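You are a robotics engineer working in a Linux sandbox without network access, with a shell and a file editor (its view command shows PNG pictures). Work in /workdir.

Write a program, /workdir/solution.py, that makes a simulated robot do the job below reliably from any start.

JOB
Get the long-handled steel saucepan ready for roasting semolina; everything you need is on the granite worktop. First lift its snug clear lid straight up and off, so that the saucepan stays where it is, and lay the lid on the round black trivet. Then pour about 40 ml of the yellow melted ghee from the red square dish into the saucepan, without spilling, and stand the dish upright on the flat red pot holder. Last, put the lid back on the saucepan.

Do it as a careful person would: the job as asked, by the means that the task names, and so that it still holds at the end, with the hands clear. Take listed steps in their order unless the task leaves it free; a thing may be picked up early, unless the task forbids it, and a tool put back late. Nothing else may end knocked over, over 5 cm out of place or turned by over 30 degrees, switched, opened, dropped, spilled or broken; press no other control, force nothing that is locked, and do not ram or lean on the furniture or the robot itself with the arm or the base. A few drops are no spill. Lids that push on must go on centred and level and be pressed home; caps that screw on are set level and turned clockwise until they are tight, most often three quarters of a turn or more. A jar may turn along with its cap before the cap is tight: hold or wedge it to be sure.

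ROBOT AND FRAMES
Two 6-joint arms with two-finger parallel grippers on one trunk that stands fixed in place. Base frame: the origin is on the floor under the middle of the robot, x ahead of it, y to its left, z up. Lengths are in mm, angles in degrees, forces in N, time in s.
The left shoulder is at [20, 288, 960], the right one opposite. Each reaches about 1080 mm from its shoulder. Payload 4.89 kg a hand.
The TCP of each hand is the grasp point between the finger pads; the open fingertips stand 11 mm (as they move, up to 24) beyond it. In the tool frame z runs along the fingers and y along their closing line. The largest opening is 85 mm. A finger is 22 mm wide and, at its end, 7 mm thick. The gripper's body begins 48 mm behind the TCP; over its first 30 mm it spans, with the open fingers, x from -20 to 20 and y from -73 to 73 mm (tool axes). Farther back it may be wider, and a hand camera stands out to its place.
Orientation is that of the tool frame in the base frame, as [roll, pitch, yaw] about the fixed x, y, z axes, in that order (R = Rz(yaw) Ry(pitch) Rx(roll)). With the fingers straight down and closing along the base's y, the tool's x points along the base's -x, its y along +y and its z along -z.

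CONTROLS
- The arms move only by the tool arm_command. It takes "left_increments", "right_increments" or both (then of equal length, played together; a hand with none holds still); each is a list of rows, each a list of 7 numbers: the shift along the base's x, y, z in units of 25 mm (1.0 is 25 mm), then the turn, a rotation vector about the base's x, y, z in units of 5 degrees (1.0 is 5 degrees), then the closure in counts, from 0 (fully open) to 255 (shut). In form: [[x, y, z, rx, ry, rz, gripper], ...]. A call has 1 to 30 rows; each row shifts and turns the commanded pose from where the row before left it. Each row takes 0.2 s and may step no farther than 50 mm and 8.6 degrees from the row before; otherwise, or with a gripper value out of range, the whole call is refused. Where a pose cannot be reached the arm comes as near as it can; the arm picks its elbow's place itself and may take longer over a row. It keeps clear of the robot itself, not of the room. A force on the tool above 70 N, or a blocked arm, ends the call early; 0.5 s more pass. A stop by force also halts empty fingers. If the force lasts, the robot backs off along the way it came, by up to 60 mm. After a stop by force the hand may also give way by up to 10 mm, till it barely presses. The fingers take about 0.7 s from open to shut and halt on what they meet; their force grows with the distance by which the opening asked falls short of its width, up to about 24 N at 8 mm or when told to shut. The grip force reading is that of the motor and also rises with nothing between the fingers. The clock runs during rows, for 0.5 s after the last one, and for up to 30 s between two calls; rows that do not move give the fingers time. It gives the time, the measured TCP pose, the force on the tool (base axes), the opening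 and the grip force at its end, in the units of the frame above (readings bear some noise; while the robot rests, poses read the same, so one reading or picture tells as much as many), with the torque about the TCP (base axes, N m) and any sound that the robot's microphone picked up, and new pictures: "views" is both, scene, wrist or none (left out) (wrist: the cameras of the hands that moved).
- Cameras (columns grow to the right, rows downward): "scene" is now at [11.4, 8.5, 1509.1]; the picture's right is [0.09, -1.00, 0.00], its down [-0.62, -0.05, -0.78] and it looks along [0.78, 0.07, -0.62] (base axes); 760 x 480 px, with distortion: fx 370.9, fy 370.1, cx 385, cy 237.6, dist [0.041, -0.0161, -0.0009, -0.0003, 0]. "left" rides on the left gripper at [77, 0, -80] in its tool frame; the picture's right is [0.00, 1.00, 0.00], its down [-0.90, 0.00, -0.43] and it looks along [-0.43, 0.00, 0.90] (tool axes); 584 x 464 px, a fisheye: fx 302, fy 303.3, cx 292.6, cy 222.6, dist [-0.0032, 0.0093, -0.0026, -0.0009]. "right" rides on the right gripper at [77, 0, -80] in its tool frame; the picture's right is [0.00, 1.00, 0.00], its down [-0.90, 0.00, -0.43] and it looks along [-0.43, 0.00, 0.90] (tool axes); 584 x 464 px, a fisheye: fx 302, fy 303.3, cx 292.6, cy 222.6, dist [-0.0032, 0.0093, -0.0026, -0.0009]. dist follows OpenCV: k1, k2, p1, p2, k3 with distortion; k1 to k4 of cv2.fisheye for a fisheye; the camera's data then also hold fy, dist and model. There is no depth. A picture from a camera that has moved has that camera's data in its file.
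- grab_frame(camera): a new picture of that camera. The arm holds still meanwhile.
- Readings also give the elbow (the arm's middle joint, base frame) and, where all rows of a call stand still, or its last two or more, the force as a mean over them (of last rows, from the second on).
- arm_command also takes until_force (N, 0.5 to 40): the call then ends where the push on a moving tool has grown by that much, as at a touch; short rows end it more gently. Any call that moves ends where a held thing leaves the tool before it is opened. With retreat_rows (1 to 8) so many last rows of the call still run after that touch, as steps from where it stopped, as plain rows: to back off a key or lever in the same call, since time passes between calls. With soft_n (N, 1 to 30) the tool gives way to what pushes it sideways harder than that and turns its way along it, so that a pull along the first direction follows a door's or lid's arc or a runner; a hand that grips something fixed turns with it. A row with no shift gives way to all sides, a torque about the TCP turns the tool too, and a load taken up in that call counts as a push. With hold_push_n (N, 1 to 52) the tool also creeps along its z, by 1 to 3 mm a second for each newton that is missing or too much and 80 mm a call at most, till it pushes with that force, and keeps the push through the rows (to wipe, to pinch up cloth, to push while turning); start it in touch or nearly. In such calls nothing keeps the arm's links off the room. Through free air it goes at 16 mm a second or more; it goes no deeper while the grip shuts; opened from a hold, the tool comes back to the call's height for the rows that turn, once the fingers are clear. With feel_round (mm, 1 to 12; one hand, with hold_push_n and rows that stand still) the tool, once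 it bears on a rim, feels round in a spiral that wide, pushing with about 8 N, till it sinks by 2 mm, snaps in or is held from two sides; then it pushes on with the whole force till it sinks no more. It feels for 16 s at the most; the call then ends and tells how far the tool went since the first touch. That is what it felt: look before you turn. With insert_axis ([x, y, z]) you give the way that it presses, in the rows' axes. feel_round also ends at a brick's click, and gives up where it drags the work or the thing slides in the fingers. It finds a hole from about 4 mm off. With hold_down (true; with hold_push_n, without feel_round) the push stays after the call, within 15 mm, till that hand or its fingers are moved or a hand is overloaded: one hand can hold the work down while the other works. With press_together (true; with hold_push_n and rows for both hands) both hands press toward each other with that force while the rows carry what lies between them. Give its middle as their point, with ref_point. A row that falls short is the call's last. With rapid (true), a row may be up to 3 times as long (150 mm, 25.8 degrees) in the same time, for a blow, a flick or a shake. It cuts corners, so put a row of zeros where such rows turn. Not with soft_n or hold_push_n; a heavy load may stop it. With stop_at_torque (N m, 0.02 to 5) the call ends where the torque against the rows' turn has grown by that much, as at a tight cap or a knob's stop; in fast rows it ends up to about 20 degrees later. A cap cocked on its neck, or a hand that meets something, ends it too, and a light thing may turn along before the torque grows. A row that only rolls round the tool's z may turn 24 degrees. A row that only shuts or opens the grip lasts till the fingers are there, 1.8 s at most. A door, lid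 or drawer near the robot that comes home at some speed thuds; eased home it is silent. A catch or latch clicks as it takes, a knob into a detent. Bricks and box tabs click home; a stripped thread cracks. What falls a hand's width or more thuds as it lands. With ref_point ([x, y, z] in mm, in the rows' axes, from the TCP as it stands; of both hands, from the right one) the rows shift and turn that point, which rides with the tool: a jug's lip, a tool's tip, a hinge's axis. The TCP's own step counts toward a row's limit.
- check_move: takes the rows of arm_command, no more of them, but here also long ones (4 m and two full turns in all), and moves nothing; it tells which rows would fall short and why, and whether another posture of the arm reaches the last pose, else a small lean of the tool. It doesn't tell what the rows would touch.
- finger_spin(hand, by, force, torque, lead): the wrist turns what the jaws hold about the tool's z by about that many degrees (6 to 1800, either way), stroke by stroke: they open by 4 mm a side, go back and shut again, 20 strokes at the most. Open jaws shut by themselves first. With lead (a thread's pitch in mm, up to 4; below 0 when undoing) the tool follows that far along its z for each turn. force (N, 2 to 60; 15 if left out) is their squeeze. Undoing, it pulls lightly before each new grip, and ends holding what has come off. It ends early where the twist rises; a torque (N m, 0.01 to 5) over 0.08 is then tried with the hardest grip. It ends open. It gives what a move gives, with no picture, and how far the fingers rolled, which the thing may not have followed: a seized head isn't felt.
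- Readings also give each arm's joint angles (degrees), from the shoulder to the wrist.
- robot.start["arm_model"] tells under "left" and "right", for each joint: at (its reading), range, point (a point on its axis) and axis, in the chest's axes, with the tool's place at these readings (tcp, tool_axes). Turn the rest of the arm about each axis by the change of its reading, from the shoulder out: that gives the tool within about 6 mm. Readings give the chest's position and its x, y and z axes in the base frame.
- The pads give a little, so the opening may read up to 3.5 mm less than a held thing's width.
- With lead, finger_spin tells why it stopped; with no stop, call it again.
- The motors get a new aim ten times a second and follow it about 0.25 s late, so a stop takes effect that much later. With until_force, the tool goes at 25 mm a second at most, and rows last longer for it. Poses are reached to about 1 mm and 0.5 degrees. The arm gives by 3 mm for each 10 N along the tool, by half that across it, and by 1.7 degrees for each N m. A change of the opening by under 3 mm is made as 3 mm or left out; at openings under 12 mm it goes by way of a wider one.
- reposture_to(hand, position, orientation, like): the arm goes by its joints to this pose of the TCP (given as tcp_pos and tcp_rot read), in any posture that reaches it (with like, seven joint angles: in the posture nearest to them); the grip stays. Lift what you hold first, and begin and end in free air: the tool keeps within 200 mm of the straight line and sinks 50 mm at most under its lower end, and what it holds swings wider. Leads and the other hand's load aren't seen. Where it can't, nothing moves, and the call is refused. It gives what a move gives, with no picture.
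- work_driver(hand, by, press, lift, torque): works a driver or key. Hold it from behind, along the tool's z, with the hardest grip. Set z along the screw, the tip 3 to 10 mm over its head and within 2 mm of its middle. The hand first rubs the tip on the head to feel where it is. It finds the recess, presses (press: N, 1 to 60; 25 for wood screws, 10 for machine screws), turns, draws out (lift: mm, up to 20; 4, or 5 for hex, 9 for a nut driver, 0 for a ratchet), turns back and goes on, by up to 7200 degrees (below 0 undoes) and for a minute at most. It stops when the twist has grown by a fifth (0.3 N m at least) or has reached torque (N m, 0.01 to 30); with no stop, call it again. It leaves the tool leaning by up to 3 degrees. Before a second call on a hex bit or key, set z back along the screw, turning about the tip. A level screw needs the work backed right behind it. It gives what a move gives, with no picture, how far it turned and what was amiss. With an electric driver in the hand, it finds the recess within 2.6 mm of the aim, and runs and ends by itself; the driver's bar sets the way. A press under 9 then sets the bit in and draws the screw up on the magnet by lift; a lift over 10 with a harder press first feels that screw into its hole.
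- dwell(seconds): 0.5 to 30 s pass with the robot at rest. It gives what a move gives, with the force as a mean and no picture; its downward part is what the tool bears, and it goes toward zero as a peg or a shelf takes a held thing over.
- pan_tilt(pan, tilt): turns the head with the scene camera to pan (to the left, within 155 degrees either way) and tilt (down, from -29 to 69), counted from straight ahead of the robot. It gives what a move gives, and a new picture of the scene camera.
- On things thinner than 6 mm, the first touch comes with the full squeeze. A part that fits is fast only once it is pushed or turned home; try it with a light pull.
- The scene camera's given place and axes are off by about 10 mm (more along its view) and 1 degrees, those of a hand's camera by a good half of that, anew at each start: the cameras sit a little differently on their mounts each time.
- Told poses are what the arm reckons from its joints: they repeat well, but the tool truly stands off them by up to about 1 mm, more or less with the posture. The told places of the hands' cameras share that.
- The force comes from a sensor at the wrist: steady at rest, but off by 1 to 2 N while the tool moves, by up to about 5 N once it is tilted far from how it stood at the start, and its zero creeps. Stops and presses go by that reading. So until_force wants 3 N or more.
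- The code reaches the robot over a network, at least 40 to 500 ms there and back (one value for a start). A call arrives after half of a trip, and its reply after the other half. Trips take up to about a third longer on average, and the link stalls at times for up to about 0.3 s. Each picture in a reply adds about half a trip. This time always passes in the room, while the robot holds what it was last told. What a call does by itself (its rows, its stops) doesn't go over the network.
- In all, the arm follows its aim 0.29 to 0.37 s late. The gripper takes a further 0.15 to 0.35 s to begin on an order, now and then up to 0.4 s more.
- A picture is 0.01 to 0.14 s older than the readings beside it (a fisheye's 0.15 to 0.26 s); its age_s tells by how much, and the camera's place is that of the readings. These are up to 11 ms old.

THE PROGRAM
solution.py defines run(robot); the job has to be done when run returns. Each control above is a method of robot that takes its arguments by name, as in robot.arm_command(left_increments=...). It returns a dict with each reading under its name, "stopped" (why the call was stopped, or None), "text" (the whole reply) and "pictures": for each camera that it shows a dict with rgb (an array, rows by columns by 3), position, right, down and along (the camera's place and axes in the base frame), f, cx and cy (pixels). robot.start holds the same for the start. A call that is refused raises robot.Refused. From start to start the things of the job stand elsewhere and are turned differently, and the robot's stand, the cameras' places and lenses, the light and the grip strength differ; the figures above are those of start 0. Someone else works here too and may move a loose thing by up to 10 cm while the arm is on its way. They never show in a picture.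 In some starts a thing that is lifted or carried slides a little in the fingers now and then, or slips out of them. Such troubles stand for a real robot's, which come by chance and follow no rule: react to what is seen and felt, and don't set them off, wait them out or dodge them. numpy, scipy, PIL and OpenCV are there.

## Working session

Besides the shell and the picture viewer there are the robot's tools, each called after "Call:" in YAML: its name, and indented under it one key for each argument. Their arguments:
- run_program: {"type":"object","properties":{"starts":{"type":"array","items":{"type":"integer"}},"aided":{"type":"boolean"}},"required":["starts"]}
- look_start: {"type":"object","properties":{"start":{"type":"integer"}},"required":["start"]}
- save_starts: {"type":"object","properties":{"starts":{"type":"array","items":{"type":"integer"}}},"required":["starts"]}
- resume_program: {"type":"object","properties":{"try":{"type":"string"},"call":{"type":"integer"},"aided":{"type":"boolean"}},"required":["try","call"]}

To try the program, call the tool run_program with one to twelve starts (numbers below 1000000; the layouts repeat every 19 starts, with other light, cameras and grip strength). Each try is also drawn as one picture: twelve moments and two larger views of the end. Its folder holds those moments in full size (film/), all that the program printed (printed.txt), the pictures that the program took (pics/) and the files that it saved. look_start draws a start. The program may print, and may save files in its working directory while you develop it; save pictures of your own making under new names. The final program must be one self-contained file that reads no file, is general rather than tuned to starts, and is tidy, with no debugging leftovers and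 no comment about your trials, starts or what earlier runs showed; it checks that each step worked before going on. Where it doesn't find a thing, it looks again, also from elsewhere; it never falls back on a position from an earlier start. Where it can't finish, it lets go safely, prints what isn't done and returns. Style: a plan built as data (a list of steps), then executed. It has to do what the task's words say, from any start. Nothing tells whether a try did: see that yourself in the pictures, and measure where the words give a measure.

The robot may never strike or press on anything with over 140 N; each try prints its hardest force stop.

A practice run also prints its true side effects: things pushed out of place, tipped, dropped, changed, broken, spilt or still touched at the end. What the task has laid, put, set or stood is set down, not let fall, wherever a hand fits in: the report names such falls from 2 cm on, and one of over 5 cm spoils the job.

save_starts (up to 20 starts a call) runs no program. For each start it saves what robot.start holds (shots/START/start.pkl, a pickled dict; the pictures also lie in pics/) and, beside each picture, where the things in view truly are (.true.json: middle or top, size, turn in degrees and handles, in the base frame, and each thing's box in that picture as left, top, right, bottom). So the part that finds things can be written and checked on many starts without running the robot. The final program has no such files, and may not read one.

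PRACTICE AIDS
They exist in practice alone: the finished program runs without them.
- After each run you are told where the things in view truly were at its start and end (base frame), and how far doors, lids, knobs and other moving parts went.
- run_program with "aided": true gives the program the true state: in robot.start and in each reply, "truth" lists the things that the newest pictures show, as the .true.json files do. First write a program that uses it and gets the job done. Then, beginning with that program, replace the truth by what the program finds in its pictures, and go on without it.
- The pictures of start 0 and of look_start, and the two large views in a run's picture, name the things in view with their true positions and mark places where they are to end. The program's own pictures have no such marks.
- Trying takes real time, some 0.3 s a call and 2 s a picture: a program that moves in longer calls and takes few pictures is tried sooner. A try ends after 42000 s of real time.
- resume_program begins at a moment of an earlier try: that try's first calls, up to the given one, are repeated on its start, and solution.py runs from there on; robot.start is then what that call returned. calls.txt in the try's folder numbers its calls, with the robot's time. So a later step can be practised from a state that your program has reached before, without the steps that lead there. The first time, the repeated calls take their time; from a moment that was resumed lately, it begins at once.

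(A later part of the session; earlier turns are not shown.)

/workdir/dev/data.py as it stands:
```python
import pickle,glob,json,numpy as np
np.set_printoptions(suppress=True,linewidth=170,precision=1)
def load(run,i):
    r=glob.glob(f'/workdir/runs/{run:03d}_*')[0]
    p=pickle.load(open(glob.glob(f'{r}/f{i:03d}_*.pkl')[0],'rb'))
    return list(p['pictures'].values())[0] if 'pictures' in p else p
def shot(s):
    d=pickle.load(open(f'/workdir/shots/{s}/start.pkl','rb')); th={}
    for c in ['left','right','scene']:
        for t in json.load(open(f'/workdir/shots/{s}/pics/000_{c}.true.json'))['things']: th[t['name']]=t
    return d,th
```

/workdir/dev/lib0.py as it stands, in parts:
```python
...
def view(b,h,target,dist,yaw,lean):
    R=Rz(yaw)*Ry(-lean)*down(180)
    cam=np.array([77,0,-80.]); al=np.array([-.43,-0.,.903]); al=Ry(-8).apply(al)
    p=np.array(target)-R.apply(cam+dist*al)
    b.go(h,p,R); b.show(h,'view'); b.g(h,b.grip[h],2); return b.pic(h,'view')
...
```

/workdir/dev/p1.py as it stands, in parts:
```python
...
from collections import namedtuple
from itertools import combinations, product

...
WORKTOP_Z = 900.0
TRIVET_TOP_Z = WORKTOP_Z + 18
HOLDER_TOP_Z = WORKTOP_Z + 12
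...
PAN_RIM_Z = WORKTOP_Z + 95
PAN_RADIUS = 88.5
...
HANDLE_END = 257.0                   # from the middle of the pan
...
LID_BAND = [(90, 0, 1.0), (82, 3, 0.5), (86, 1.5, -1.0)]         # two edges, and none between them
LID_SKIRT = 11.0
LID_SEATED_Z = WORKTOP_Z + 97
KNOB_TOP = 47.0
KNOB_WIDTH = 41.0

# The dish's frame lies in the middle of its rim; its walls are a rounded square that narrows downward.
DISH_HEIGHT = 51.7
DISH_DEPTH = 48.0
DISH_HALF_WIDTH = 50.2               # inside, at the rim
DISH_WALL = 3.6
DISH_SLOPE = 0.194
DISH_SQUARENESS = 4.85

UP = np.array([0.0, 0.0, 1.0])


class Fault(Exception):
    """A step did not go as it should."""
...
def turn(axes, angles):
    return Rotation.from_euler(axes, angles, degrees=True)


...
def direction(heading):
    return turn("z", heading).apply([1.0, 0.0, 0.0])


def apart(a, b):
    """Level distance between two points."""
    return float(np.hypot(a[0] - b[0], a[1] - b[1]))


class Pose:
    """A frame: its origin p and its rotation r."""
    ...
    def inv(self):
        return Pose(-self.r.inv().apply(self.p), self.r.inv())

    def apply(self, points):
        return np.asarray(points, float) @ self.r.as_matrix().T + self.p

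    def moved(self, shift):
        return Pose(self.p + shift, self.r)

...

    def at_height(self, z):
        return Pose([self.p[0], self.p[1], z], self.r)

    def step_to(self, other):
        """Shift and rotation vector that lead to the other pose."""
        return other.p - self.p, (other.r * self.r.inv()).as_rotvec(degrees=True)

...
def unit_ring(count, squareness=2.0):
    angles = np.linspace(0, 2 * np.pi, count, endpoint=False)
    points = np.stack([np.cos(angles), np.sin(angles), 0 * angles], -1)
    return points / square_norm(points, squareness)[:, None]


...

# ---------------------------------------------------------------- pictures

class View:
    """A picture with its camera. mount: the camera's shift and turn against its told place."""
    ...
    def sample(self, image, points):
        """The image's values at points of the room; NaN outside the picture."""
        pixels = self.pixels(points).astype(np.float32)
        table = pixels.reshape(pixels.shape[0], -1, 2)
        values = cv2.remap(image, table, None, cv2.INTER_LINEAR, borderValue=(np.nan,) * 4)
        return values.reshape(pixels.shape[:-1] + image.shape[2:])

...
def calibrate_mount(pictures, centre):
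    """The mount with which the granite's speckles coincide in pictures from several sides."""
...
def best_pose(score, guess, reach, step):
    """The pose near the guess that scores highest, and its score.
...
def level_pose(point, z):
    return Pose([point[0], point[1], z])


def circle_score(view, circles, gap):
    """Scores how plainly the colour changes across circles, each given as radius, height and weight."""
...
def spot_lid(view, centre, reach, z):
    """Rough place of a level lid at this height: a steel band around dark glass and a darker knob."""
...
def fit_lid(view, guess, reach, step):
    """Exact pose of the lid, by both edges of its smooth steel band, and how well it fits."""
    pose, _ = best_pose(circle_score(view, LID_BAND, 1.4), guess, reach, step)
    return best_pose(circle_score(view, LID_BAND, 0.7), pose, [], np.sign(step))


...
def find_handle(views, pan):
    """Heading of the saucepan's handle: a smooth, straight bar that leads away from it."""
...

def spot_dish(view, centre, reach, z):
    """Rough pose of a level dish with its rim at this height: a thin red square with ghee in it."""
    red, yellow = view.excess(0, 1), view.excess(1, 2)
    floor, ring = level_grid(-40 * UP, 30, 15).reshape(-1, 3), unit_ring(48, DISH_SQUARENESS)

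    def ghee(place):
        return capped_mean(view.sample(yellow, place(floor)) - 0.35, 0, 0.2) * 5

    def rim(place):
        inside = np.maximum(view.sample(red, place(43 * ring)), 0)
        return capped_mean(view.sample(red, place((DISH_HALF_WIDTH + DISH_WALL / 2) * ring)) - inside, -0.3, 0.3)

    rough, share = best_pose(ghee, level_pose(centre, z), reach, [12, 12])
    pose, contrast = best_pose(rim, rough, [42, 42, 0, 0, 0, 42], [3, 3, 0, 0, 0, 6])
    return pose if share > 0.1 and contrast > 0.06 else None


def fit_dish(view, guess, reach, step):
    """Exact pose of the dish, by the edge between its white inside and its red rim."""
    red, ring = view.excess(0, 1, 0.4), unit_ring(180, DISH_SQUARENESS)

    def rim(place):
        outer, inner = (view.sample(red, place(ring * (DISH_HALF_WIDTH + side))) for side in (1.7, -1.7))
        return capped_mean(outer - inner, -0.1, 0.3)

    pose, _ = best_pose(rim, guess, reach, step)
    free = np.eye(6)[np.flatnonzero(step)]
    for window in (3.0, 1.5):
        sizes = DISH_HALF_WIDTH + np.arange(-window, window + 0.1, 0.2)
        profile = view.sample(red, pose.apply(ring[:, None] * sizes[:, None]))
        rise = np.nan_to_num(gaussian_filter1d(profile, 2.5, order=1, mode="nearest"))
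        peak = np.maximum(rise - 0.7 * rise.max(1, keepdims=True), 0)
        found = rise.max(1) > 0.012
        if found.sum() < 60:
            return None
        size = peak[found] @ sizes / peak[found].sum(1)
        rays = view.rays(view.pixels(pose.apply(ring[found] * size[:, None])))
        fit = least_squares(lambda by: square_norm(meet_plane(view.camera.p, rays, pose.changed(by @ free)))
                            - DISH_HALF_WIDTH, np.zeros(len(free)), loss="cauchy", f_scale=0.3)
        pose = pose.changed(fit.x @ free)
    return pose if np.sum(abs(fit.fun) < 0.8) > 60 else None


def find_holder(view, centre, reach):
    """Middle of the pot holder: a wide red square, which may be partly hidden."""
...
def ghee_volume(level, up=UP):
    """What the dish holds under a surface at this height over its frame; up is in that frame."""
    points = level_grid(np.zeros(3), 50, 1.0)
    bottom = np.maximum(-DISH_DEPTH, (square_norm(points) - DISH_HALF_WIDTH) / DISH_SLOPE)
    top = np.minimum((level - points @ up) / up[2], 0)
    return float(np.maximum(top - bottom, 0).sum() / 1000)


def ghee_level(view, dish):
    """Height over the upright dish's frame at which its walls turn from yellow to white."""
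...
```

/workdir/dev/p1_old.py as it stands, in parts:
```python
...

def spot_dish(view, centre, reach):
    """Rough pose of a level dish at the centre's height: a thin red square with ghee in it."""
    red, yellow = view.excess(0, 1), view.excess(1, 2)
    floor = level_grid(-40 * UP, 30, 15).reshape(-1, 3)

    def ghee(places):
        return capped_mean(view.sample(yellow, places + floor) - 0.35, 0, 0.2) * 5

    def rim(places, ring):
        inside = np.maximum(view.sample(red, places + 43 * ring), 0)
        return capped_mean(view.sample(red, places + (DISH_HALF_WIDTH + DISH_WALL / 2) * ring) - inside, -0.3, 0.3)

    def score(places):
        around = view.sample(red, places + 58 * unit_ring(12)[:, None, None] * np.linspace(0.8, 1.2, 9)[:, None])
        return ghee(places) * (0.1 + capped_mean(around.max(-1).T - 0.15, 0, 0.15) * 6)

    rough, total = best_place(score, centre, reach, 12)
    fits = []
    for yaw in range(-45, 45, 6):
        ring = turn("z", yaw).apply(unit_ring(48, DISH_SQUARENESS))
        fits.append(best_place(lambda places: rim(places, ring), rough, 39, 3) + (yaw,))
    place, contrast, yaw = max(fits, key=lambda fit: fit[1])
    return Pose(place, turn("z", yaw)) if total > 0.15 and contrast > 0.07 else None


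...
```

```bash
cd /workdir; python3 - <<'E'
s=open('dev/p1.py').read()
s=s.replace('''    free = np.eye(6)[np.flatnonzero(step)]
    for window in (3.0, 1.5):''','''    green, free = view.rgb[..., 1].copy(), np.eye(6)[np.flatnonzero(step)]
    for window in (3.0, 1.6):''')
s=s.replace('''        profile = view.sample(red, pose.apply(ring[:, None] * sizes[:, None]))
        rise = np.nan_to_num(gaussian_filter1d(profile, 2.5, order=1, mode="nearest"))
        peak = np.maximum(rise - 0.7 * rise.max(1, keepdims=True), 0)
        found = rise.max(1) > 0.012
''','''        profile = view.sample(green, pose.apply(ring[:, None] * sizes[:, None]))
        fall = np.nan_to_num(-gaussian_filter1d(profile, 2, order=1, mode="nearest") / (profile[:, :1] + 30))
        peak = np.maximum(fall - 0.7 * fall.max(1, keepdims=True), 0)
        found = fall.max(1) > 0.015
''')
open('dev/p1.py','w').write(s)
E
python3 t6.py | cut -c1-170
```

```text
3 5 [ 577.2 -387.1  951.7] [  0.   0. -23.] [ 577.  -387.   952.2] [ -0.3  -0.4 -23.1] None None [ -6.3 -10.2] ([1.0, 0.24, 0.26, 0.26, 0.5, 0.3], 0.21)
3 6 [ 577.3 -386.2  951.7] [  0.    0.  -23.1] [ 577.2 -386.2  951.5] [  0.4  -0.4 -23.2] (-36.21, 78.9) (-36.06, 80.0) [ -3.7 -13.3] ([1.0, 0.25, 0.27, 0.27, 0.5, 0.3], 
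3 7 [ 577.4 -387.2  951.7] [  0.    0.  -23.1] [ 577.3 -387.3  951.4] [ -0.   -0.3 -23.1] (-36.01, 80.4) (-36.12, 79.6) [-15.  -10.5] ([1.0, 0.26, 0.27, 0.27, 0.37, 0.17]
3 8 [ 577.5 -387.1  951.7] [  0.    0.  -22.9] [ 577.4 -387.2  951. ] [  0.1  -0.2 -22.9] (-35.85, 81.5) (-35.44, 84.4) None ([1.0, 0.3, 0.3, 0.3, 0.07, 0.1], 0.22)
3 9 [ 577.5 -386.8  951.7] [  0.   0. -23.] [ 577.7 -387.1  950.7] [  0.1  -0.3 -22.9] (-36.27, 78.5) (-35.82, 81.7) [-19.   -2.3] ([0.97, 0.24, 0.26, 0.27, 0.31, 0.19], 
3 10 [ 577.4 -387.1  951.7] [  0.    0.  -23.1] [ 577.6 -387.2  951.4] [ -0.1  -0.2 -23.1] (-36.24, 78.7) (-36.17, 79.2) [-14.9  -7.7] ([0.67, 0.23, 0.24, 0.24, 0.28, 0.2
3 11 [ 577.2 -386.6  951.7] [  0.    0.  -23.2] [ 577.4 -386.2  951.2] [  0.4  -0.  -23.2] (-36.07, 80.0) (-36.0, 80.4) [-15.5 -10.1] ([0.71, 0.23, 0.24, 0.24, 0.28, 0.17
3 12 [ 576.7 -386.8  951.7] [  0.    0.  -22.8] [ 576.1 -387.   952.2] [  0.   -0.  -22.9] (-35.72, 82.4) (-35.74, 82.3) [-18.2 -12.6] ([0.62, 0.25, 0.26, 0.26, 0.12, 0.2
none ([0.0, -0.03], 0.11)
3 14 [ 577.3 -387.5  951.7] [  0.    0.  -22.9] [ 577.6 -387.4  951.3] [ -0.1  -0.1 -23. ] (-36.58, 76.3) (-36.5, 76.9) [-24.7 -76. ] ([0.89, 0.25, 0.26, 0.26, 0.19, 0.16
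3 15 [ 576.9 -387.3  951.7] [  0.    0.  -22.7] [ 577.2 -387.1  951.4] [ -0.2  -0.2 -23.1] (-36.03, 80.2) (-36.01, 80.4) [-17.5  -9.9] ([0.74, 0.22, 0.23, 0.23, 0.1, 0.14
6 0 [ 551.9 -234.2  951.7] [  0.    0.  -14.8] [ 551.5 -234.2  953.4] [  0.1   0.2 -14.8] None None [2.3 2.2] ([1.0, 0.29, 0.3, 0.3, 0.22, 0.2], 0.23)
6 1 [ 551.6 -233.9  951.7] [  0.    0.  -14.9] [ 551.5 -234.1  952.5] [  0.2  -0.  -14.9] (-34.36, 92.2) (-34.84, 88.7) [7.3 6.7] ([1.0, 0.29, 0.3, 0.3, 0.5, 0.3], 0.22)
6 2 [ 551.7 -233.9  951.7] [  0.    0.  -14.6] [ 551.2 -233.8  952.2] [ -0.3   0.3 -14.6] (-36.04, 80.2) (-36.01, 80.4) [-0.9 10.4] ([0.85, 0.25, 0.25, 0.25, 0.12, 0.2], 
6 3 [ 552.6 -234.1  951.7] [  0.    0.  -15.5] [ 552.2 -234.6  952.8] [ -0.1   0.3 -15.3] (-35.94, 80.9) (-36.09, 79.8) None ([0.98, 0.28, 0.28, 0.28, -0.02, 0.09], 0.24)
6 5 [ 553.  -233.5  951.7] [  0.    0.  -14.9] [ 552.4 -233.8  953.1] [ -0.4   0.1 -14.6] (-35.32, 85.3) (-35.99, 80.5) None ([0.87, 0.22, 0.23, 0.23, 0.02, 0.07], 0.25)
6 16 [ 553.2 -233.6  951.7] [  0.    0.  -15.1] [ 552.5 -233.8  952.9] [ -0.4   0.1 -14.7] (-35.99, 80.5) (-36.51, 76.8) None ([0.87, 0.22, 0.23, 0.23, 0.03, 0.07], 0.24)
6 27 [ 553.3 -233.8  951.7] [  0.    0.  -15.2] [ 552.7 -234.   953. ] [ -0.4   0.2 -14.8] (-38.42, 63.5) (-38.97, 59.8) None ([0.84, 0.22, 0.23, 0.23, 0.03, 0.07], 0.24)
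6 38 [ 552.4 -234.7  951.7] [  0.   0. -15.] [ 551.9 -234.9  952.9] [ -0.3   0.1 -14.8] (-40.23, 51.1) (-40.79, 47.3) None ([0.85, 0.22, 0.23, 0.23, 0.03, 0.07], 0.23)
6 49 [ 553.2 -233.2  951.7] [  0.    0.  -14.8] [ 552.6 -233.4  952.9] [ -0.2   0.2 -14.7] None None None ([0.18, 0.22, 0.23, 0.23, 0.03, 0.07], 0.25)
3 16 [ 0.7 -0.2 -1.4] [ 5.   2.1 -0.1] 5.7 (-29.55, 127.5) ([0.15], 0.06)
3 17 [-0.3  2.9 -2.8] [ 0.6 -0.6 -0.5] 10.5 (-34.95, 88.0) ([0.23], 0.06)
3 19 [-0.2  2.5 -3.1] [ 0.3 -0.6 -0.4] 11.0 (-35.03, 87.4) ([0.23], 0.06)
6 4 [-0.2  2.   1.1] [ 1.  -0.2 -0.5] 1.0 (-36.18, 79.1) ([0.21], 0.09)
6 6 [0.3 1.6 1.2] [ 1.  -0.2 -0.2] 1.1 (-36.23, 78.8) ([0.23], 0.06)
6 8 [-0.3  0.6  2.2] [1.  0.3 0.5] 29.1 (-34.64, 90.2) ([0.22], 0.05)
6 9 [-0.7  2.6  1.8] [ 0.9 -0.6 -1. ] 39.9 (-33.57, 97.9) ([0.22], 0.06)
6 14 [0.3 1.1 1.2] [ 1.2 -0.   0.1] 1.2 (-36.6, 76.2) ([0.22], 0.07)
6 15 [-0.3  1.6  0.8] [ 1.  -0.3 -0.6] 1.1 (-36.72, 75.3) ([0.21], 0.06)
6 17 [-0.1  1.9  1.3] [ 0.6 -0.3 -0.3] 1.0 (-36.92, 73.9) ([0.23], 0.06)
6 20 [-1.3  1.8  2.2] [ 0.2 -0.6 -0.6] 46.3 (-34.37, 92.1) ([0.21], 0.06)
6 25 [-0.1  1.1  1.5] [ 1.1 -0.1  0. ] 0.8 (-39.18, 58.3) ([0.22], 0.06)
6 26 [-0.1  1.6  2. ] [ 0.7 -0.1 -0.4] 0.9 (-39.28, 57.6) ([0.21], 0.06)
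6 28 [0.3 0.8 1.3] [1.2 0.1 0.1] 1.3 (-39.08, 59.0) ([0.23], 0.06)
6 31 [-1.   0.6  3.2] [ 0.5 -0.1  0.3] 51.6 None ([0.22], 0.06)
6 33 [-1.2  0.5  3.3] [ 0.6 -0.1  0.3] 51.9 None ([0.21], 0.07)
6 36 [0.3 2.  1. ] [ 0.8 -0.2 -0.3] 1.0 (-41.1, 45.2) ([0.22], 0.12)
6 37 [-0.4  1.3  2.6] [ 0.4 -0.3 -0.2] 0.8 (-41.13, 45.0) ([0.21], 0.07)
6 39 [0.3 0.6 1.9] [ 1.3 -0.   0.1] 1.4 (-40.94, 46.3) ([0.23], 0.06)
6 42 [-1.4  1.2  3.7] [ 0.9 -0.4  1.2] 74.9 None ([0.22], 0.06)
6 47 [-0.   1.7  1.4] [ 0.9 -0.4 -0.7] 1.0 None ([0.23], 0.06)
```

```bash
cd /workdir; cat > t7.py <<'E'
import sys,time; sys.path.insert(0,'dev')
from p1 import *
np.set_printoptions(precision=0,suppress=True,linewidth=150)
e=direction(135); ring=unit_ring(72,DISH_SQUARENESS); L=ring[27]*52
print(L,np.linalg.norm(L))
hull=np.vstack([ring*(53.8+DISH_SLOPE*z)+z*UP for z in np.linspace(-DISH_HEIGHT,0,6)])
G=Pose([0,-52,0],turn('x',11)*turn('xyz',[180,0,180]))
tool=G.apply([[x,y,z] for x,y,z in [(11,-14,24),(-11,-14,24),(11,-25,-10),(-11,-25,-10),(20,60,-48),(-20,60,-48),(20,-60,-48),(-20,-60,-48),(100,25,-55),(100,-25,-55),(55,25,-55),(55,-25,-55)]])
for off in (0,15,25,35):
    out=[];tl=[]
    for t in range(0,81,10):
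        R=Rotation.from_rotvec(np.cross(UP,e)*t,degrees=True)
        q=R.apply(hull-L)+off*e; rho=np.hypot(q[:,0],q[:,1])
        z=max(965,(997+12-2.5*np.maximum(0,73-rho)-q[:,2]).max()); out.append(z)
        tl.append((R.apply(tool-L)[:,2]+z).min())
    print(off,np.array(out),np.array(tl))
for t in (35,40,46,52,57,62,68,75):
    up=Rotation.from_rotvec(np.cross(UP,e)*t,degrees=True).inv().apply(UP)
    low=(ring*50.2@up).min()
    print(t,[round(ghee_volume(low+h,up),1) for h in (0,1,2,3,4,5,6)])
E
python3 t7.py
```

```text
[-45.  45.   0.] 63.74561290002759
0 [1061. 1051. 1042. 1033. 1022. 1013. 1002.  988.  972.] [1034. 1042. 1051. 1060. 1066. 1066. 1048. 1027. 1002.]
15 [1061. 1050. 1039. 1028. 1016. 1003.  991.  975.  965.] [1034. 1041. 1048. 1055. 1060. 1056. 1037. 1014.  995.]
25 [1061. 1048. 1036. 1024. 1011.  997.  982.  965.  965.] [1034. 1039. 1045. 1051. 1054. 1050. 1029. 1004.  995.]
35 [1061. 1043. 1031. 1019. 1005.  987.  967.  965.  965.] [1034. 1035. 1040. 1046. 1048. 1040. 1014. 1004.  995.]
35 [72.2, 78.2, 84.4, 90.8, 97.4, 104.1, 111.0]
40 [50.1, 54.8, 59.7, 64.8, 70.2, 75.7, 81.5]
46 [31.9, 35.4, 39.1, 43.0, 47.1, 51.4, 55.9]
52 [19.8, 22.4, 25.2, 28.2, 31.4, 34.7, 38.2]
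57 [12.7, 14.8, 17.0, 19.4, 22.0, 24.7, 27.6]
62 [7.5, 9.1, 10.9, 12.9, 15.0, 17.2, 19.5]
68 [3.1, 4.3, 5.6, 7.1, 8.7, 10.5, 12.4]
75 [0.2, 0.8, 1.6, 2.6, 3.8, 5.1, 6.5]
```

```bash
cd /workdir; cat > dev/p2.py <<'E'


def lip_turn(tilt):
    """The turn that tips the dish over its pouring corner."""
    return Rotation.from_rotvec(tilt * np.cross(UP, direction(LIP_HEADING)), degrees=True)


def kept_at(tilt):
    """What stays in the dish at this tilt: the pool behind the lip, and what clings."""
    up = lip_turn(tilt).inv().apply(UP)
    return ghee_volume((DISH_HALF_WIDTH * unit_ring(72, DISH_SQUARENESS) @ up).min() + 1, up) + CLINGING


def tilt_to_keep(volume):
    if volume <= kept_at(STEEPEST_TILT):
        return STEEPEST_TILT
    return brentq(lambda tilt: kept_at(tilt) - volume, 0, STEEPEST_TILT, xtol=0.05)


def pouring_pose(pan, heading, tilt):
    """The dish with its lip over the pan, as low as it and the hand can be without touching the pan."""
    ring = unit_ring(72, DISH_SQUARENESS)
    walls = [ring * (DISH_HALF_WIDTH + DISH_WALL + DISH_SLOPE * z) + z * UP for z in np.linspace(-DISH_HEIGHT, 0, 6)]
    hull = np.vstack(walls + [WALL_GRIP.apply(HAND_CORNERS)])
    lip = LIP_RADIUS * direction(LIP_HEADING)
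    rotation = turn("z", heading) * lip_turn(tilt)
    pose = Pose(LIP_OFFSET * direction(heading + LIP_HEADING) - rotation.apply(lip), rotation)
    x, y, z = pose.apply(hull).T
    lowest_allowed = PAN_RIM_Z + 14 - 2.5 * np.maximum(PAN_RADIUS - 16 - np.hypot(x, y), 0)
    return pose.moved([pan.p[0], pan.p[1], max((lowest_allowed - z).max(), PAN_RIM_Z - 30)])


# ---------------------------------------------------------------- the hands

class Hand:
    """One arm with its camera. held: the pose in the tool's frame of what it holds, or None."""

    def __init__(self, robot, side):
        self.robot, self.side = robot, side
        self.readings = robot.start
        self.grip = OPEN
        self.mount = np.zeros(6)
        self.held = None

    def read(self, name):
        return self.readings[f"{self.side}_{name}"]

    @property
    def pose(self):
        return Pose(self.read("tcp_pos"), turn("xyz", self.read("tcp_rot")))

    @property
    def load(self):
        """Pose of the held thing."""
        return self.pose @ self.held

    def holding_at(self, pose):
        """The tool's pose that puts the held thing there."""
        return pose @ self.held.inv()

    def _rows(self, poses):
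        steps = (before.step_to(after) for before, after in zip([self.pose] + poses, poses))
        return [[*map(float, shift / 25), *map(float, rotation / 5), self.grip] for shift, rotation in steps]

    def _command(self, poses, **options):
        self.readings = self.robot.arm_command(**{f"{self.side}_increments": self._rows(poses)}, **options)
        stop = self.readings["stopped"]
        if stop and "left the tool" in stop:
            self.held = None
        return stop

    def can_follow(self, poses):
        reply = self.robot.check_move(**{f"{self.side}_increments": self._rows(poses)})
        return "every row is in reach" in reply["text"]

    def follow(self, poses):
        """Goes through the poses, one a row."""
        for first in range(0, len(poses), 30):
            part = poses[first:first + 30]
            stop = self._command(part)
            shift, rotation = self.pose.step_to(part[-1])
            if stop or np.linalg.norm(shift) > 5 or np.linalg.norm(rotation) > 2.5:
                raise Fault(f"the {self.side} hand stopped short: {stop or 'out of reach'}")

    def move(self, *targets, pace=45):
        """Goes to the targets in straight lines, easing in and out; pace is the longest step of a row."""
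        poses = [self.pose]
        for target in targets:
            start = poses[-1]
            shift, rotation = start.step_to(target)
            rows = max(np.linalg.norm(shift) / pace, np.linalg.norm(rotation) / 7.5, 0.01)
            speeds = np.ones(int(np.ceil(rows)))
            if rows > 1.5:
                speeds = np.concatenate([[0.3, 0.7], speeds[2:], [0.7, 0.3]])
            for share in np.cumsum(speeds) / speeds.sum():
                poses.append(Pose(start.p + share * shift, Rotation.from_rotvec(share * rotation, degrees=True) * start.r))
        self.follow(poses[1:])

    def travel(self, target):
        """Goes to the target, over the top of the things unless it is close by."""
        start = self.pose
        if apart(start.p, target.p) < 35 and np.linalg.norm(start.step_to(target)[1]) < 15:
            return self.move(target)
        rise = [start.at_height(TRAVEL_Z)] if start.p[2] < TRAVEL_Z - 5 else []
        hover = [target.at_height(TRAVEL_Z)] if target.p[2] < TRAVEL_Z - 5 else []
        return self.move(*rise, *hover, target)

    def feel(self, target, force, pace=4):
        """Goes slowly toward the target till the push has grown by the force; tells whether it did."""
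        start = self.pose
        shift = target.p - start.p
        count = min(int(np.linalg.norm(shift) / pace) + 1, 30)
        stop = self._command([Pose(start.p + shift * (k + 1) / count, target.r) for k in range(count)], until_force=force)
        if stop and "as much as was asked" not in stop:
            raise Fault(f"the {self.side} hand stopped short: {stop}")
        return bool(stop)

    def set_grip(self, grip):
        self.grip = grip
        self._command([self.pose])

    def rest(self, seconds=0.5):
        self.readings = self.robot.dwell(seconds=seconds)

    def picture(self):
        self.rest()
        return self.robot.grab_frame(camera=self.side)["pictures"][self.side]

    def look(self):
        return View(self.picture(), self.mount)

    def weigh(self):
        """The downward force on the tool."""
        self.rest()
        return -self.read("mean force")[2]

    def let_go(self, opening):
        """Opens and draws back along the fingers."""
        self.held = None
        self.set_grip(opening)
        self.move(self.pose @ Pose([0, 0, -55]), pace=25)

    def park(self):
        side = 1 if self.side == "left" else -1
        self.travel(Pose(PARKING_PLACE * [1, side, 1], DOWN))


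def viewpoint(target, distance, heading, lean):
    """Tool pose from which the hand's camera sees the target at this distance, clear of the fingers."""
    rotation = turn("z", heading) * turn("y", -lean) * DOWN
    return Pose(target - rotation.apply(CAMERA_PLACE + distance * CAMERA_AIM), rotation)


# ---------------------------------------------------------------- the job

def find_lid(view, centre, reach):
    """Exact pose of the lid, level on the pan, the trivet or the worktop, or else as it leans."""
    best, best_fit = None, 0.42
    for z in sorted(LID_HEIGHTS, key=lambda height: abs(height - centre[2])):
        rough = spot_lid(view, centre, reach, z)
        if rough is None:
            continue
        level, level_fit = fit_lid(view, rough, [15, 15], [1.5, 1.5])
        if level_fit > 0.5 and fit_lid(view, level, [], [1, 1, 1, 1, 1])[1] < level_fit + 0.07:
            return level
        leaning, _ = best_pose(circle_score(view, LID_BAND, 2), rough, [12, 12, 16, 9, 9], [4, 4, 4, 3, 3])
        leaning, fit = fit_lid(view, leaning, [], [2, 2, 2, 2, 2])
        if fit > best_fit:
            best, best_fit = leaning, fit
    return best


def spot_any_lid(view, centre, reach):
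    return next(filter(None, (spot_lid(view, centre, reach, z) for z in LID_HEIGHTS)), None)


def find_dish(view, centre, reach):
    """Exact pose of the standing dish."""
    rough = spot_dish(view, centre, reach)
    return rough and fit_dish(view, rough, [3, 3, 12, 0, 0, 3], [1.5, 1.5, 2, 1, 1, 1.5])


Thing = namedtuple("Thing", "name side spot find")
LID = Thing("lid", "left", spot_any_lid, find_lid)
PAN = Thing("saucepan", "left", find_pan, find_pan)
TRIVET = Thing("trivet", "left", find_trivet, find_trivet)
DISH = Thing("dish", "right", spot_dish, find_dish)
HOLDER = Thing("pot holder", "right", find_holder, find_holder)


class Job:
    """What is known of the things, and the actions and checks that the plan is made of."""

    def __init__(self, robot):
        self.robot = robot
        self.hands = {side: Hand(robot, side) for side in ("left", "right")}
        self.left, self.right = self.hands.values()
        self.places = {}
        self.handle_heading = None
        self.ghee_at_first = None
        self.ghee_now = None
        self.last_tilt = None

    # -------- looking

    def sightings(self, thing):
        """Rough places at which a thing shows, to the head and then to the hand from above the worktop."""
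        for pan in (0, 25, -25):
            view = View(self.robot.pan_tilt(pan=pan, tilt=42)["pictures"]["scene"])
            yield thing.spot(view, WORK_CENTRE, WORK_REACH)
        hand = self.hands[thing.side]
        for y in (450, 150) if hand is self.left else (-450, -200):
            hand.travel(Pose([WORK_CENTRE[0] - 100, y, TRAVEL_Z + 100], hand.pose.r if hand.held else DOWN))
            yield thing.spot(hand.look(), WORK_CENTRE, WORK_REACH)

    def locate(self, thing, *lookouts):
        """Finds a thing from each lookout in turn, and starts over where it isn't as expected.

        A lookout gives the tool's pose for a pose of the thing. Returns the last view.
        """
        hand = self.hands[thing.side]
        for place in chain([self.places[thing]], self.sightings(thing)):
            stage = 0
            for _ in range(len(lookouts) + 4):
                if place is None:
                    break
                hand.travel(lookouts[stage](place))
                view = hand.look()
                expected, place = place, thing.find(view, place.p, [140, 140])
                stage = stage + 1 if place and np.linalg.norm(place.p - expected.p) < 30 else 0
                if stage == len(lookouts):
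                    self.places[thing] = place
                    return view
        raise Fault(f"the {thing.name} is not to be seen")

    def survey(self):
        for hand in self.hands.values():
            hand.park()
        for thing in (LID, TRIVET, DISH, HOLDER):
            self.places[thing] = next(filter(None, self.sightings(thing)), None)
            if self.places[thing] is None:
                raise Fault(f"the {thing.name} is not to be seen")

    def calibrate(self):
        for hand, side in ((self.left, 1), (self.right, -1)):
            centre = CALIBRATION_PLACE * [1, side, 1]
            pictures = []
            for stand in CALIBRATION_STANDS:
                hand.travel(viewpoint(centre, *stand))
                pictures.append(hand.picture())
            hand.park()
            hand.mount = calibrate_mount(pictures, centre)

    # -------- the lid

    def over_knob(self, height):
        return lambda lid: Pose(lid.apply((KNOB_GRIP.p[2] - 8) * UP) + (8 + height) * UP, DOWN)

    def over_lid_seat(self, height):
        """Lookout that holds the lid level at this height over a thing, which shows through the glass."""
        return lambda thing: self.left.holding_at(thing.moved([0.25 * height, 0, height]))

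    def take_lid(self):
        hand = self.left
        if hand.held:
            return
        if hand.grip != OPEN:
            hand.let_go(OPEN)
        self.locate(LID, self.over_knob(110), self.over_knob(25))
        lid = self.places[LID]
        grip = self.over_knob(0)(lid)
        hand.move(grip.moved(20 * UP))
        if hand.feel(grip, 8) and hand.pose.p[2] > grip.p[2] + 3:
            raise Fault("the fingers came down on the lid")
        bare = hand.weigh()
        hand.set_grip(SHUT)
        if abs(hand.read("width") - KNOB_WIDTH) > 4:
            raise Fault("the fingers missed the knob")
        hand.held = hand.pose.inv() @ lid
        hand.move(grip.moved(16 * UP), pace=2.5)
        if hand.weigh() - bare > LID_WEIGHT + 3:
            hand.move(grip, pace=2.5)
            hand.let_go(OPEN)
            raise Fault("something came up with the lid")
        hand.move(grip.at_height(TRAVEL_Z))
        self.check_lid_in_hand()

    def check_lid_in_hand(self):
        hand = self.left
        lid, fit = fit_lid(hand.look(), hand.load, [12, 0, 12, 0, 10], [1.5, 0.5, 1.5, 0.5, 2])
        if fit < 0.42 or hand.read("width") < KNOB_WIDTH / 3:
            hand.held = None
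            raise Fault("the lid is not in the hand")
        hand.held = hand.pose.inv() @ Pose(lid.p, lid.r * turn("z", -lid.yaw))

    def lay_lid(self, seat, force):
        """Lowers the lid, centred and level, till it bears on its seat."""
        hand = self.left
        hand.move(hand.holding_at(seat.moved((LID_SKIRT + 6) * UP)))
        self.check_lid_in_hand()
        hand.move(hand.holding_at(seat.moved((LID_SKIRT + 4) * UP)))
        for push in (force, force + 3):
            if not hand.feel(hand.holding_at(seat.moved(-8 * UP)), push):
                raise Fault("there is nothing under the lid")
            if hand.load.p[2] < seat.p[2] + 2:
                self.places[LID] = seat
                return
        hand.move(hand.pose.moved(15 * UP))
        raise Fault("the lid caught on something")

    def lid_to_trivet(self):
        if PAN not in self.places:
            view = self.locate(LID, self.over_knob(110))
            self.places[PAN] = self.places[LID]
            self.handle_heading = find_handle([view], self.places[PAN])
        self.take_lid()
        self.locate(TRIVET, self.over_lid_seat(130), self.over_lid_seat(70))
        self.lay_lid(self.places[TRIVET].moved(LID_SKIRT * UP), 4)
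        self.left.let_go(OPEN)

    def lid_lies_on(self, thing, z, slack):
        self.locate(LID, self.over_knob(70))
        lid = self.places[LID]
        return apart(lid.p, self.places[thing].p) < slack and abs(lid.p[2] - z) < 2.5 and lid.tilt < 2

    def lid_is_on_trivet(self):
        return self.lid_lies_on(TRIVET, TRIVET_TOP_Z + LID_SKIRT, 20)

    def lid_to_pan(self):
        self.take_lid()
        self.locate(PAN, self.over_lid_seat(120), self.over_lid_seat(75))
        self.lay_lid(self.places[PAN].at_height(LID_SEATED_Z), 12)
        self.left.let_go(OPEN)

    def lid_is_on_pan(self):
        return self.lid_lies_on(PAN, LID_SEATED_Z, 6)

    # -------- the dish

    def from_handle(self, point):
        """Level vector to the point from the nearest point of the saucepan's handle."""
        along, offset = direction(self.handle_heading), (point - self.places[PAN].p) * [1, 1, 0]
        return offset - np.clip(offset @ along, 0, HANDLE_END) * along

    def wall_to_take(self, dish):
        """The dish's frame, turned so that the wall in the grip leaves the hand room beside the saucepan."""
        def cost(pose):
            parts = (pose @ WALL_GRIP).apply([[0, 0, 0], CAMERA_PLACE])
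            room = min(min(np.linalg.norm(self.from_handle(part)), apart(part, self.places[PAN].p) - PAN_RADIUS)
                       for part in parts)
            return 0.2 * abs(pose.yaw - (self.right.pose @ WALL_GRIP.inv()).yaw) - min(room, 70)

        turned = (Pose(dish.p, turn("z", dish.yaw + quarter)) for quarter in (0, 90, 180, 270))
        return min((pose for pose in turned if abs(pose.yaw) < 75), key=cost)

    def over_wall(self, distance):
        return lambda dish: self.wall_to_take(dish) @ WALL_GRIP @ Pose([0, 0, -distance])

    def take_dish(self):
        hand = self.right
        if hand.held:
            return
        if hand.grip == SHUT:
            hand.let_go(AJAR)
        hand.grip = AJAR
        self.locate(DISH, self.over_wall(135), self.over_wall(45))
        dish = self.places[DISH] = self.wall_to_take(self.places[DISH])
        grip = dish @ WALL_GRIP
        hand.move(grip @ Pose([0, 0, -32]))
        if hand.feel(grip, 6) and hand.pose.p[2] > grip.p[2] + 3:
            raise Fault("the fingers came down on the dish")
        hand.set_grip(SHUT)
        if hand.read("width") > DISH_WALL + 6:
            raise Fault("the fingers missed the wall of the dish")
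        hand.held = hand.pose.inv() @ dish
        hand.move(grip.moved(10 * UP), pace=3)
        self.check_dish_in_hand()
        away = self.from_handle(dish.p)
        clear = hand.pose.moved(away * max(95 / np.linalg.norm(away) - 1, 0))
        hand.move(clear, clear.at_height(TRAVEL_Z), pace=25)

    def check_dish_in_hand(self):
        hand = self.right
        view = hand.look()
        dish = fit_dish(view, hand.load, [9, 0, 9, 0, 10], [1.5, 1, 1.5, 1, 2, 1])
        if dish is None or np.linalg.norm(dish.p - hand.load.p) > 20:
            hand.held = None
            raise Fault("the dish is not in the hand")
        hand.held = hand.pose.inv() @ dish
        return view

    def measure_ghee(self):
        """Reads the ghee's level in the upright dish in the hand."""
        hand = self.right
        view = self.check_dish_in_hand()
        if hand.load.tilt > 2:
            hand.move(hand.holding_at(Pose(hand.load.p, turn("z", hand.load.yaw))))
            view = self.check_dish_in_hand()
        level = ghee_level(view, hand.load)
        if level is None and self.last_tilt is None:
            raise Fault("the level of the ghee is not to be seen")
        self.ghee_now = 0.0 if level is None else ghee_volume(level)

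    def bring_dish_over_pan(self):
        """Returns a heading of the dish at which the arm can tip it all the way."""
        hand = self.right
        for _ in range(3):
            pan = self.places[PAN]
            self.left.travel(viewpoint(pan.p, *SIDE_STAND))
            paths = ([hand.holding_at(pouring_pose(pan, heading, tilt)) for tilt in np.linspace(0, STEEPEST_TILT, 9)]
                     for heading in POURING_HEADINGS)
            heading = next((heading for heading, path in zip(POURING_HEADINGS, paths) if hand.can_follow(path)), None)
            if heading is None:
                raise Fault("the saucepan is out of reach for pouring")
            hand.travel(hand.holding_at(pouring_pose(pan, heading, 0).moved(10 * UP)))
            self.locate(PAN, lambda place: viewpoint(place.p, *SIDE_STAND))
            if apart(self.places[PAN].p, pan.p) < 8:
                return heading
        raise Fault("the saucepan doesn't stay in one place")

    def tip_dish(self, heading, steepest):
        """Tips the dish, slowly once the ghee runs, minding its seat in the fingers, and rights it again."""
        hand, pan = self.right, self.places[PAN]

        def swing(to, pace):
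            count = int(abs(to - hand.load.tilt) / pace) + 2
            hand.follow([hand.holding_at(pouring_pose(pan, heading, tilt))
                         for tilt in np.linspace(hand.load.tilt, to, count)[1:]])

        onset = min(tilt_to_keep(self.ghee_now), steepest)
        self.last_tilt = steepest
        try:
            swing(onset - 8, 4)
            self.check_dish_in_hand()
            swing(steepest - 4, 1.2)
            self.check_dish_in_hand()
            swing(steepest, 1.2)
            hand.rest(DRAIN_TIME)
        finally:
            if hand.held:
                swing(0, 5)

    def pour(self):
        self.take_dish()
        heading = self.bring_dish_over_pan()
        self.measure_ghee()
        if self.ghee_at_first is None:
            self.ghee_at_first = self.ghee_now
        if not self.ghee_is_poured():
            keep = self.ghee_at_first - PORTION
            if self.last_tilt is not None:
                keep -= np.clip(self.ghee_now - kept_at(self.last_tilt), -5, 10)
            self.tip_dish(heading, tilt_to_keep(keep))
            self.measure_ghee()

    def ghee_is_poured(self):
        return self.ghee_at_first - self.ghee_now > PORTION - PORTION_SLACK

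    def beside_holder(self, height):
        """Lookout that holds the dish over the pot holder's left edge, so that the rest of it shows."""
        return lambda holder: self.right.holding_at(Pose(holder.p + [25, 0.45 * height, height]))

    def stand_dish(self, place):
        """Lowers the upright dish till it stands with its rim at the place."""
        hand = self.right
        hand.travel(hand.holding_at(place.moved(14 * UP)))
        self.check_dish_in_hand()
        hand.move(hand.holding_at(place.moved(10 * UP)))
        for push in (4, 7):
            if not hand.feel(hand.holding_at(place.moved(-18 * UP)), push):
                raise Fault("there is nothing under the dish")
            if hand.load.p[2] < place.p[2] + 4:
                self.places[DISH] = hand.load
                return hand.let_go(AJAR)
        raise Fault("the dish caught on something")

    def dish_to_holder(self):
        self.take_dish()
        self.locate(HOLDER, self.beside_holder(175))
        self.stand_dish(self.places[HOLDER].moved(DISH_HEIGHT * UP).unturned())

    def dish_is_on_holder(self):
        view = self.locate(DISH, self.over_wall(135))
        dish = self.places[DISH]
        self.places[HOLDER] = find_holder(view, dish.p, [140, 140]) or self.places[HOLDER]
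        return (apart(dish.p, self.places[HOLDER].p) < 40 and dish.tilt < 3
                and abs(dish.p[2] - HOLDER_TOP_Z - DISH_HEIGHT) < 5)

    # -------- the end

    def clear_hands(self):
        for hand in self.hands.values():
            hand.park()

    def give_up(self):
        """Sets down what is held where it last stood, and withdraws."""
        def return_lid():
            lid = self.places[LID]
            self.left.travel(self.over_knob(25)(lid))
            self.left.feel(self.over_knob(-80)(lid), 5)
            self.left.let_go(OPEN)

        def return_dish():
            self.stand_dish(self.places[DISH])

        for hand, set_down in ((self.right, return_dish), (self.left, return_lid)):
            with suppress(Fault, self.robot.Refused):
                if hand.held:
                    set_down()
                hand.park()


Step = namedtuple("Step", "goal action check")
PLAN = [
    Step("find the things on the worktop", Job.survey, None),
    Step("calibrate the hand cameras", Job.calibrate, None),
    Step("lay the lid on the trivet", Job.lid_to_trivet, Job.lid_is_on_trivet),
    Step("pour 40 ml of ghee into the saucepan", Job.pour, Job.ghee_is_poured),
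    Step("stand the dish on the pot holder", Job.dish_to_holder, Job.dish_is_on_holder),
    Step("put the lid back on the saucepan", Job.lid_to_pan, Job.lid_is_on_pan),
    Step("take the hands clear", Job.clear_hands, None),
]


def carry_out(job, step):
    """Tries a step till its check holds; each action begins from whatever state it finds."""
    for _ in range(ATTEMPTS):
        try:
            step.action(job)
            if step.check is None or step.check(job):
                return True
            print(f"{step.goal}: not yet as it should be")
        except (Fault, job.robot.Refused) as fault:
            print(f"{step.goal}: {fault}")
    return False


def run(robot):
    job = Job(robot)
    for number, step in enumerate(PLAN):
        if not carry_out(job, step):
            job.give_up()
            print("Not done: " + "; ".join(open_step.goal for open_step in PLAN[number:]))
            return
    print(f"Done, with {job.ghee_at_first - job.ghee_now:.0f} ml of ghee poured.")
E
python3 - <<'E'
s=open('/workdir/dev/p1.py').read()
s=s.replace('from itertools import combinations, product','from contextlib import suppress\nfrom itertools import chain, combinations, product')
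s=s.replace('''KNOB_WIDTH = 41.0
''','''KNOB_WIDTH = 41.0
LID_WEIGHT = 3.2
LID_HEIGHTS = (LID_SEATED_Z, TRIVET_TOP_Z + LID_SKIRT, WORKTOP_Z + LID_SKIRT)
''')
s=s.replace('''UP = np.array([0.0, 0.0, 1.0])
''','''# ---------------------------------------------------------------- how the job is done

ATTEMPTS = 4
WORK_CENTRE, WORK_REACH = np.array([700.0, 0.0, WORKTOP_Z]), (290, 700)
TRAVEL_Z = WORKTOP_Z + 182           # of a tool whose load clears the saucepan
PARKING_PLACE = np.array([480.0, 520.0, 1200.0])
OPEN, AJAR, SHUT = 0, 160, 255

# A stand is the distance, heading and lean from which a hand camera looks at a place.
CALIBRATION_PLACE = np.array([640.0, 330.0, WORKTOP_Z + 50])
CALIBRATION_STANDS = [(290, 65, -12), (330, 0, 0), (290, -65, -12), (270, 0, 22)]
SIDE_STAND = (520, -72, 35)

PORTION, PORTION_SLACK = 40.0, 4.5
CLINGING = 22.5                      # what the level shows over and above the pool behind the lip
LIP_HEADING, LIP_RADIUS = 135.0, 63.7
LIP_OFFSET = 22.0                    # past the middle of the pan, so that the dish can dip into it
POURING_HEADINGS = (-8, 8, -24, 24, -40, 40, 60)
STEEPEST_TILT = 72.0
DRAIN_TIME = 2.5

UP = np.array([0.0, 0.0, 1.0])
''')
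s=s.replace('''    def at_height(self, z):''','''    def unturned(self):
        return Pose(self.p)

    def at_height(self, z):''')
s=s.replace('''# ---------------------------------------------------------------- pictures
''','''# The tool in the frames of the things that it holds, and parts of the hand in the tool's frame.
DOWN = turn("xyz", [180, 0, 180])
KNOB_GRIP = Pose([0, 0, KNOB_TOP + 1], DOWN)
WALL_GRIP = Pose([0, -DISH_HALF_WIDTH - DISH_WALL / 2, 0], turn("x", np.degrees(np.arctan(DISH_SLOPE))) * DOWN)
CAMERA_PLACE = np.array([77.0, 0.0, -80.0])
CAMERA_AIM = turn("y", -20).apply(UP)
HAND_CORNERS = [*product((-11, 11), (-14, 14), [24]), *product((-20, 20), (-60, 60), [-48]),
                *product((55, 100), (-25, 25), [-55])]


# ---------------------------------------------------------------- pictures
''')
s=s.replace('def spot_dish(view, centre, reach, z):\n    """Rough pose of a level dish with its rim at this height: a thin red square with ghee in it."""','def spot_dish(view, centre, reach):\n    """Rough pose of the standing dish: a thin red square with ghee in it."""')
s=s.replace('rough, share = best_pose(ghee, level_pose(centre, z), reach, [12, 12])','rough, share = best_pose(ghee, level_pose(centre, WORKTOP_Z + DISH_HEIGHT + 4), reach, [12, 12])')
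open('/workdir/dev/p1.py','w').write(s)
E
cat > dev/shim.py <<'E'


# ======== DEV SHIM
import pickle as _pk, time as _time, traceback as _tb
np.set_printoptions(precision=1, suppress=True, linewidth=170)
class _Spy:
    def __init__(s, r): s.r=r; s.start=r.start; s.Refused=r.Refused; s.n=0; s.last=r.start; s.truth={}; s.note(r.start)
    def note(s, rep):
        for t in rep.get('truth') or []:
            old=s.truth.get(t['name'])
            s.truth[t['name']]=t
    def __getattr__(s, name):
        def call(**kw):
            rep=getattr(s.r,name)(**kw); s.note(rep)
            if 'left_tcp_pos' in rep: s.last=rep
            l=s.last
            if name=='arm_command':
                h='left' if 'left_increments' in kw else 'right'
                snd=[x for x in rep['text'].split('\n') if 'sound' in x.lower() or 'heard' in x.lower()]
                print('   ',l['time_s'],h[0],len(kw[h+'_increments']),l[h+'_tcp_pos'],l[h+'_tcp_rot'],'F',l[h+'_wrist_force'],'w',l[h+'_width'],kw.get('until_force',''),l['stopped'] or '',*snd)
            if name=='check_move' and 'every row' not in rep['text']: print('    check',rep['text'][:300])
            for cam,p in (rep.get('pictures') or {}).items():
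                p=dict(p); p['state']={k:v for k,v in l.items() if k not in('pictures','truth','text')}; p['truth']=rep.get('truth'); p['cam']=cam
                p['mount']=_J[0].hands[cam].mount if cam!='scene' else np.zeros(6)
                p['held']=cam!='scene' and _J[0].hands[cam].held and (_J[0].hands[cam].held.p,_J[0].hands[cam].held.r.as_quat())
                _pk.dump(p,open(f'f{s.n:03d}_{cam}_.pkl','wb')); s.n+=1
            return rep
        return call
_J=[]
_TN={'lid':'saucepan lid','trivet':'trivet','dish':'red square dish','pot holder':'pot holder','saucepan':'saucepan'}
def _true(name):
    t=_J[0].robot.truth.get(_TN[name])
    if not t: return None
    c=np.array(t['centre'],float)
    if name=='saucepan': c=c-83*direction(t['yaw'])
    return c
def _wrapfind(th):
    def f(view,c,r):
        t0=_time.process_time(); p=th.find(view,c,r); t=_true(th.name)
        print(' find',th.name,'pic',_J[0].robot.n-1,p and (p.p,round(p.yaw,1),round(p.tilt,1)),'err',(p.p-t)[:2] if p and t is not None else None,'cpu',round(_time.process_time()-t0,2))
        return p
    return th._replace(find=f)
LID,PAN,TRIVET,DISH,HOLDER=map(_wrapfind,(LID,PAN,TRIVET,DISH,HOLDER))
def _after(name,fn):
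    old=getattr(Job,name)
    def new(self,*a):
        r=old(self,*a); fn(self); return r
    setattr(Job,name,new)
def _held(h,G):
    d=G@h.held; print(' held',h.side,'pic',_J[0].robot.n-1,d.p,d.r.as_rotvec(degrees=True),'tilt',round(h.load.tilt,1))
_after('check_lid_in_hand',lambda j:_held(j.left,KNOB_GRIP))
_after('check_dish_in_hand',lambda j:_held(j.right,WALL_GRIP))
_after('measure_ghee',lambda j:print(' GHEE',round(j.ghee_now,1),'first',j.ghee_at_first,'tilt',j.last_tilt))
_co=carry_out
def carry_out(job,step):
    print('STEP',step.goal,job.robot.last['time_s']); r=_co(job,step)
    if step.goal.startswith('calib'): print(' mounts',job.left.mount.round(2).tolist(),job.right.mount.round(2).tolist())
    if step.goal.startswith('lay'): print(' handle',job.handle_heading,(job.robot.truth.get('saucepan') or {}).get('yaw'))
    return r
_init=Job.__init__
def _newinit(self,r): _init(self,r); _J.append(self)
Job.__init__=_newinit
_run=run
def run(robot):
    _J.clear()
    try: _run(_Spy(robot))
    except Exception: print(_tb.format_exc())
E
cat > dev/dry.py <<'E'
def _notip(self,heading,steepest):
    print(' DRY tip',heading,round(steepest,1)); self.last_tilt=steepest; self.ghee_at_first+=40
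Job.tip_dish=_notip
E
cat dev/p1.py dev/p2.py dev/shim.py dev/dry.py > solution.py; python3 -c "import solution"
```

```text
(no output)
```

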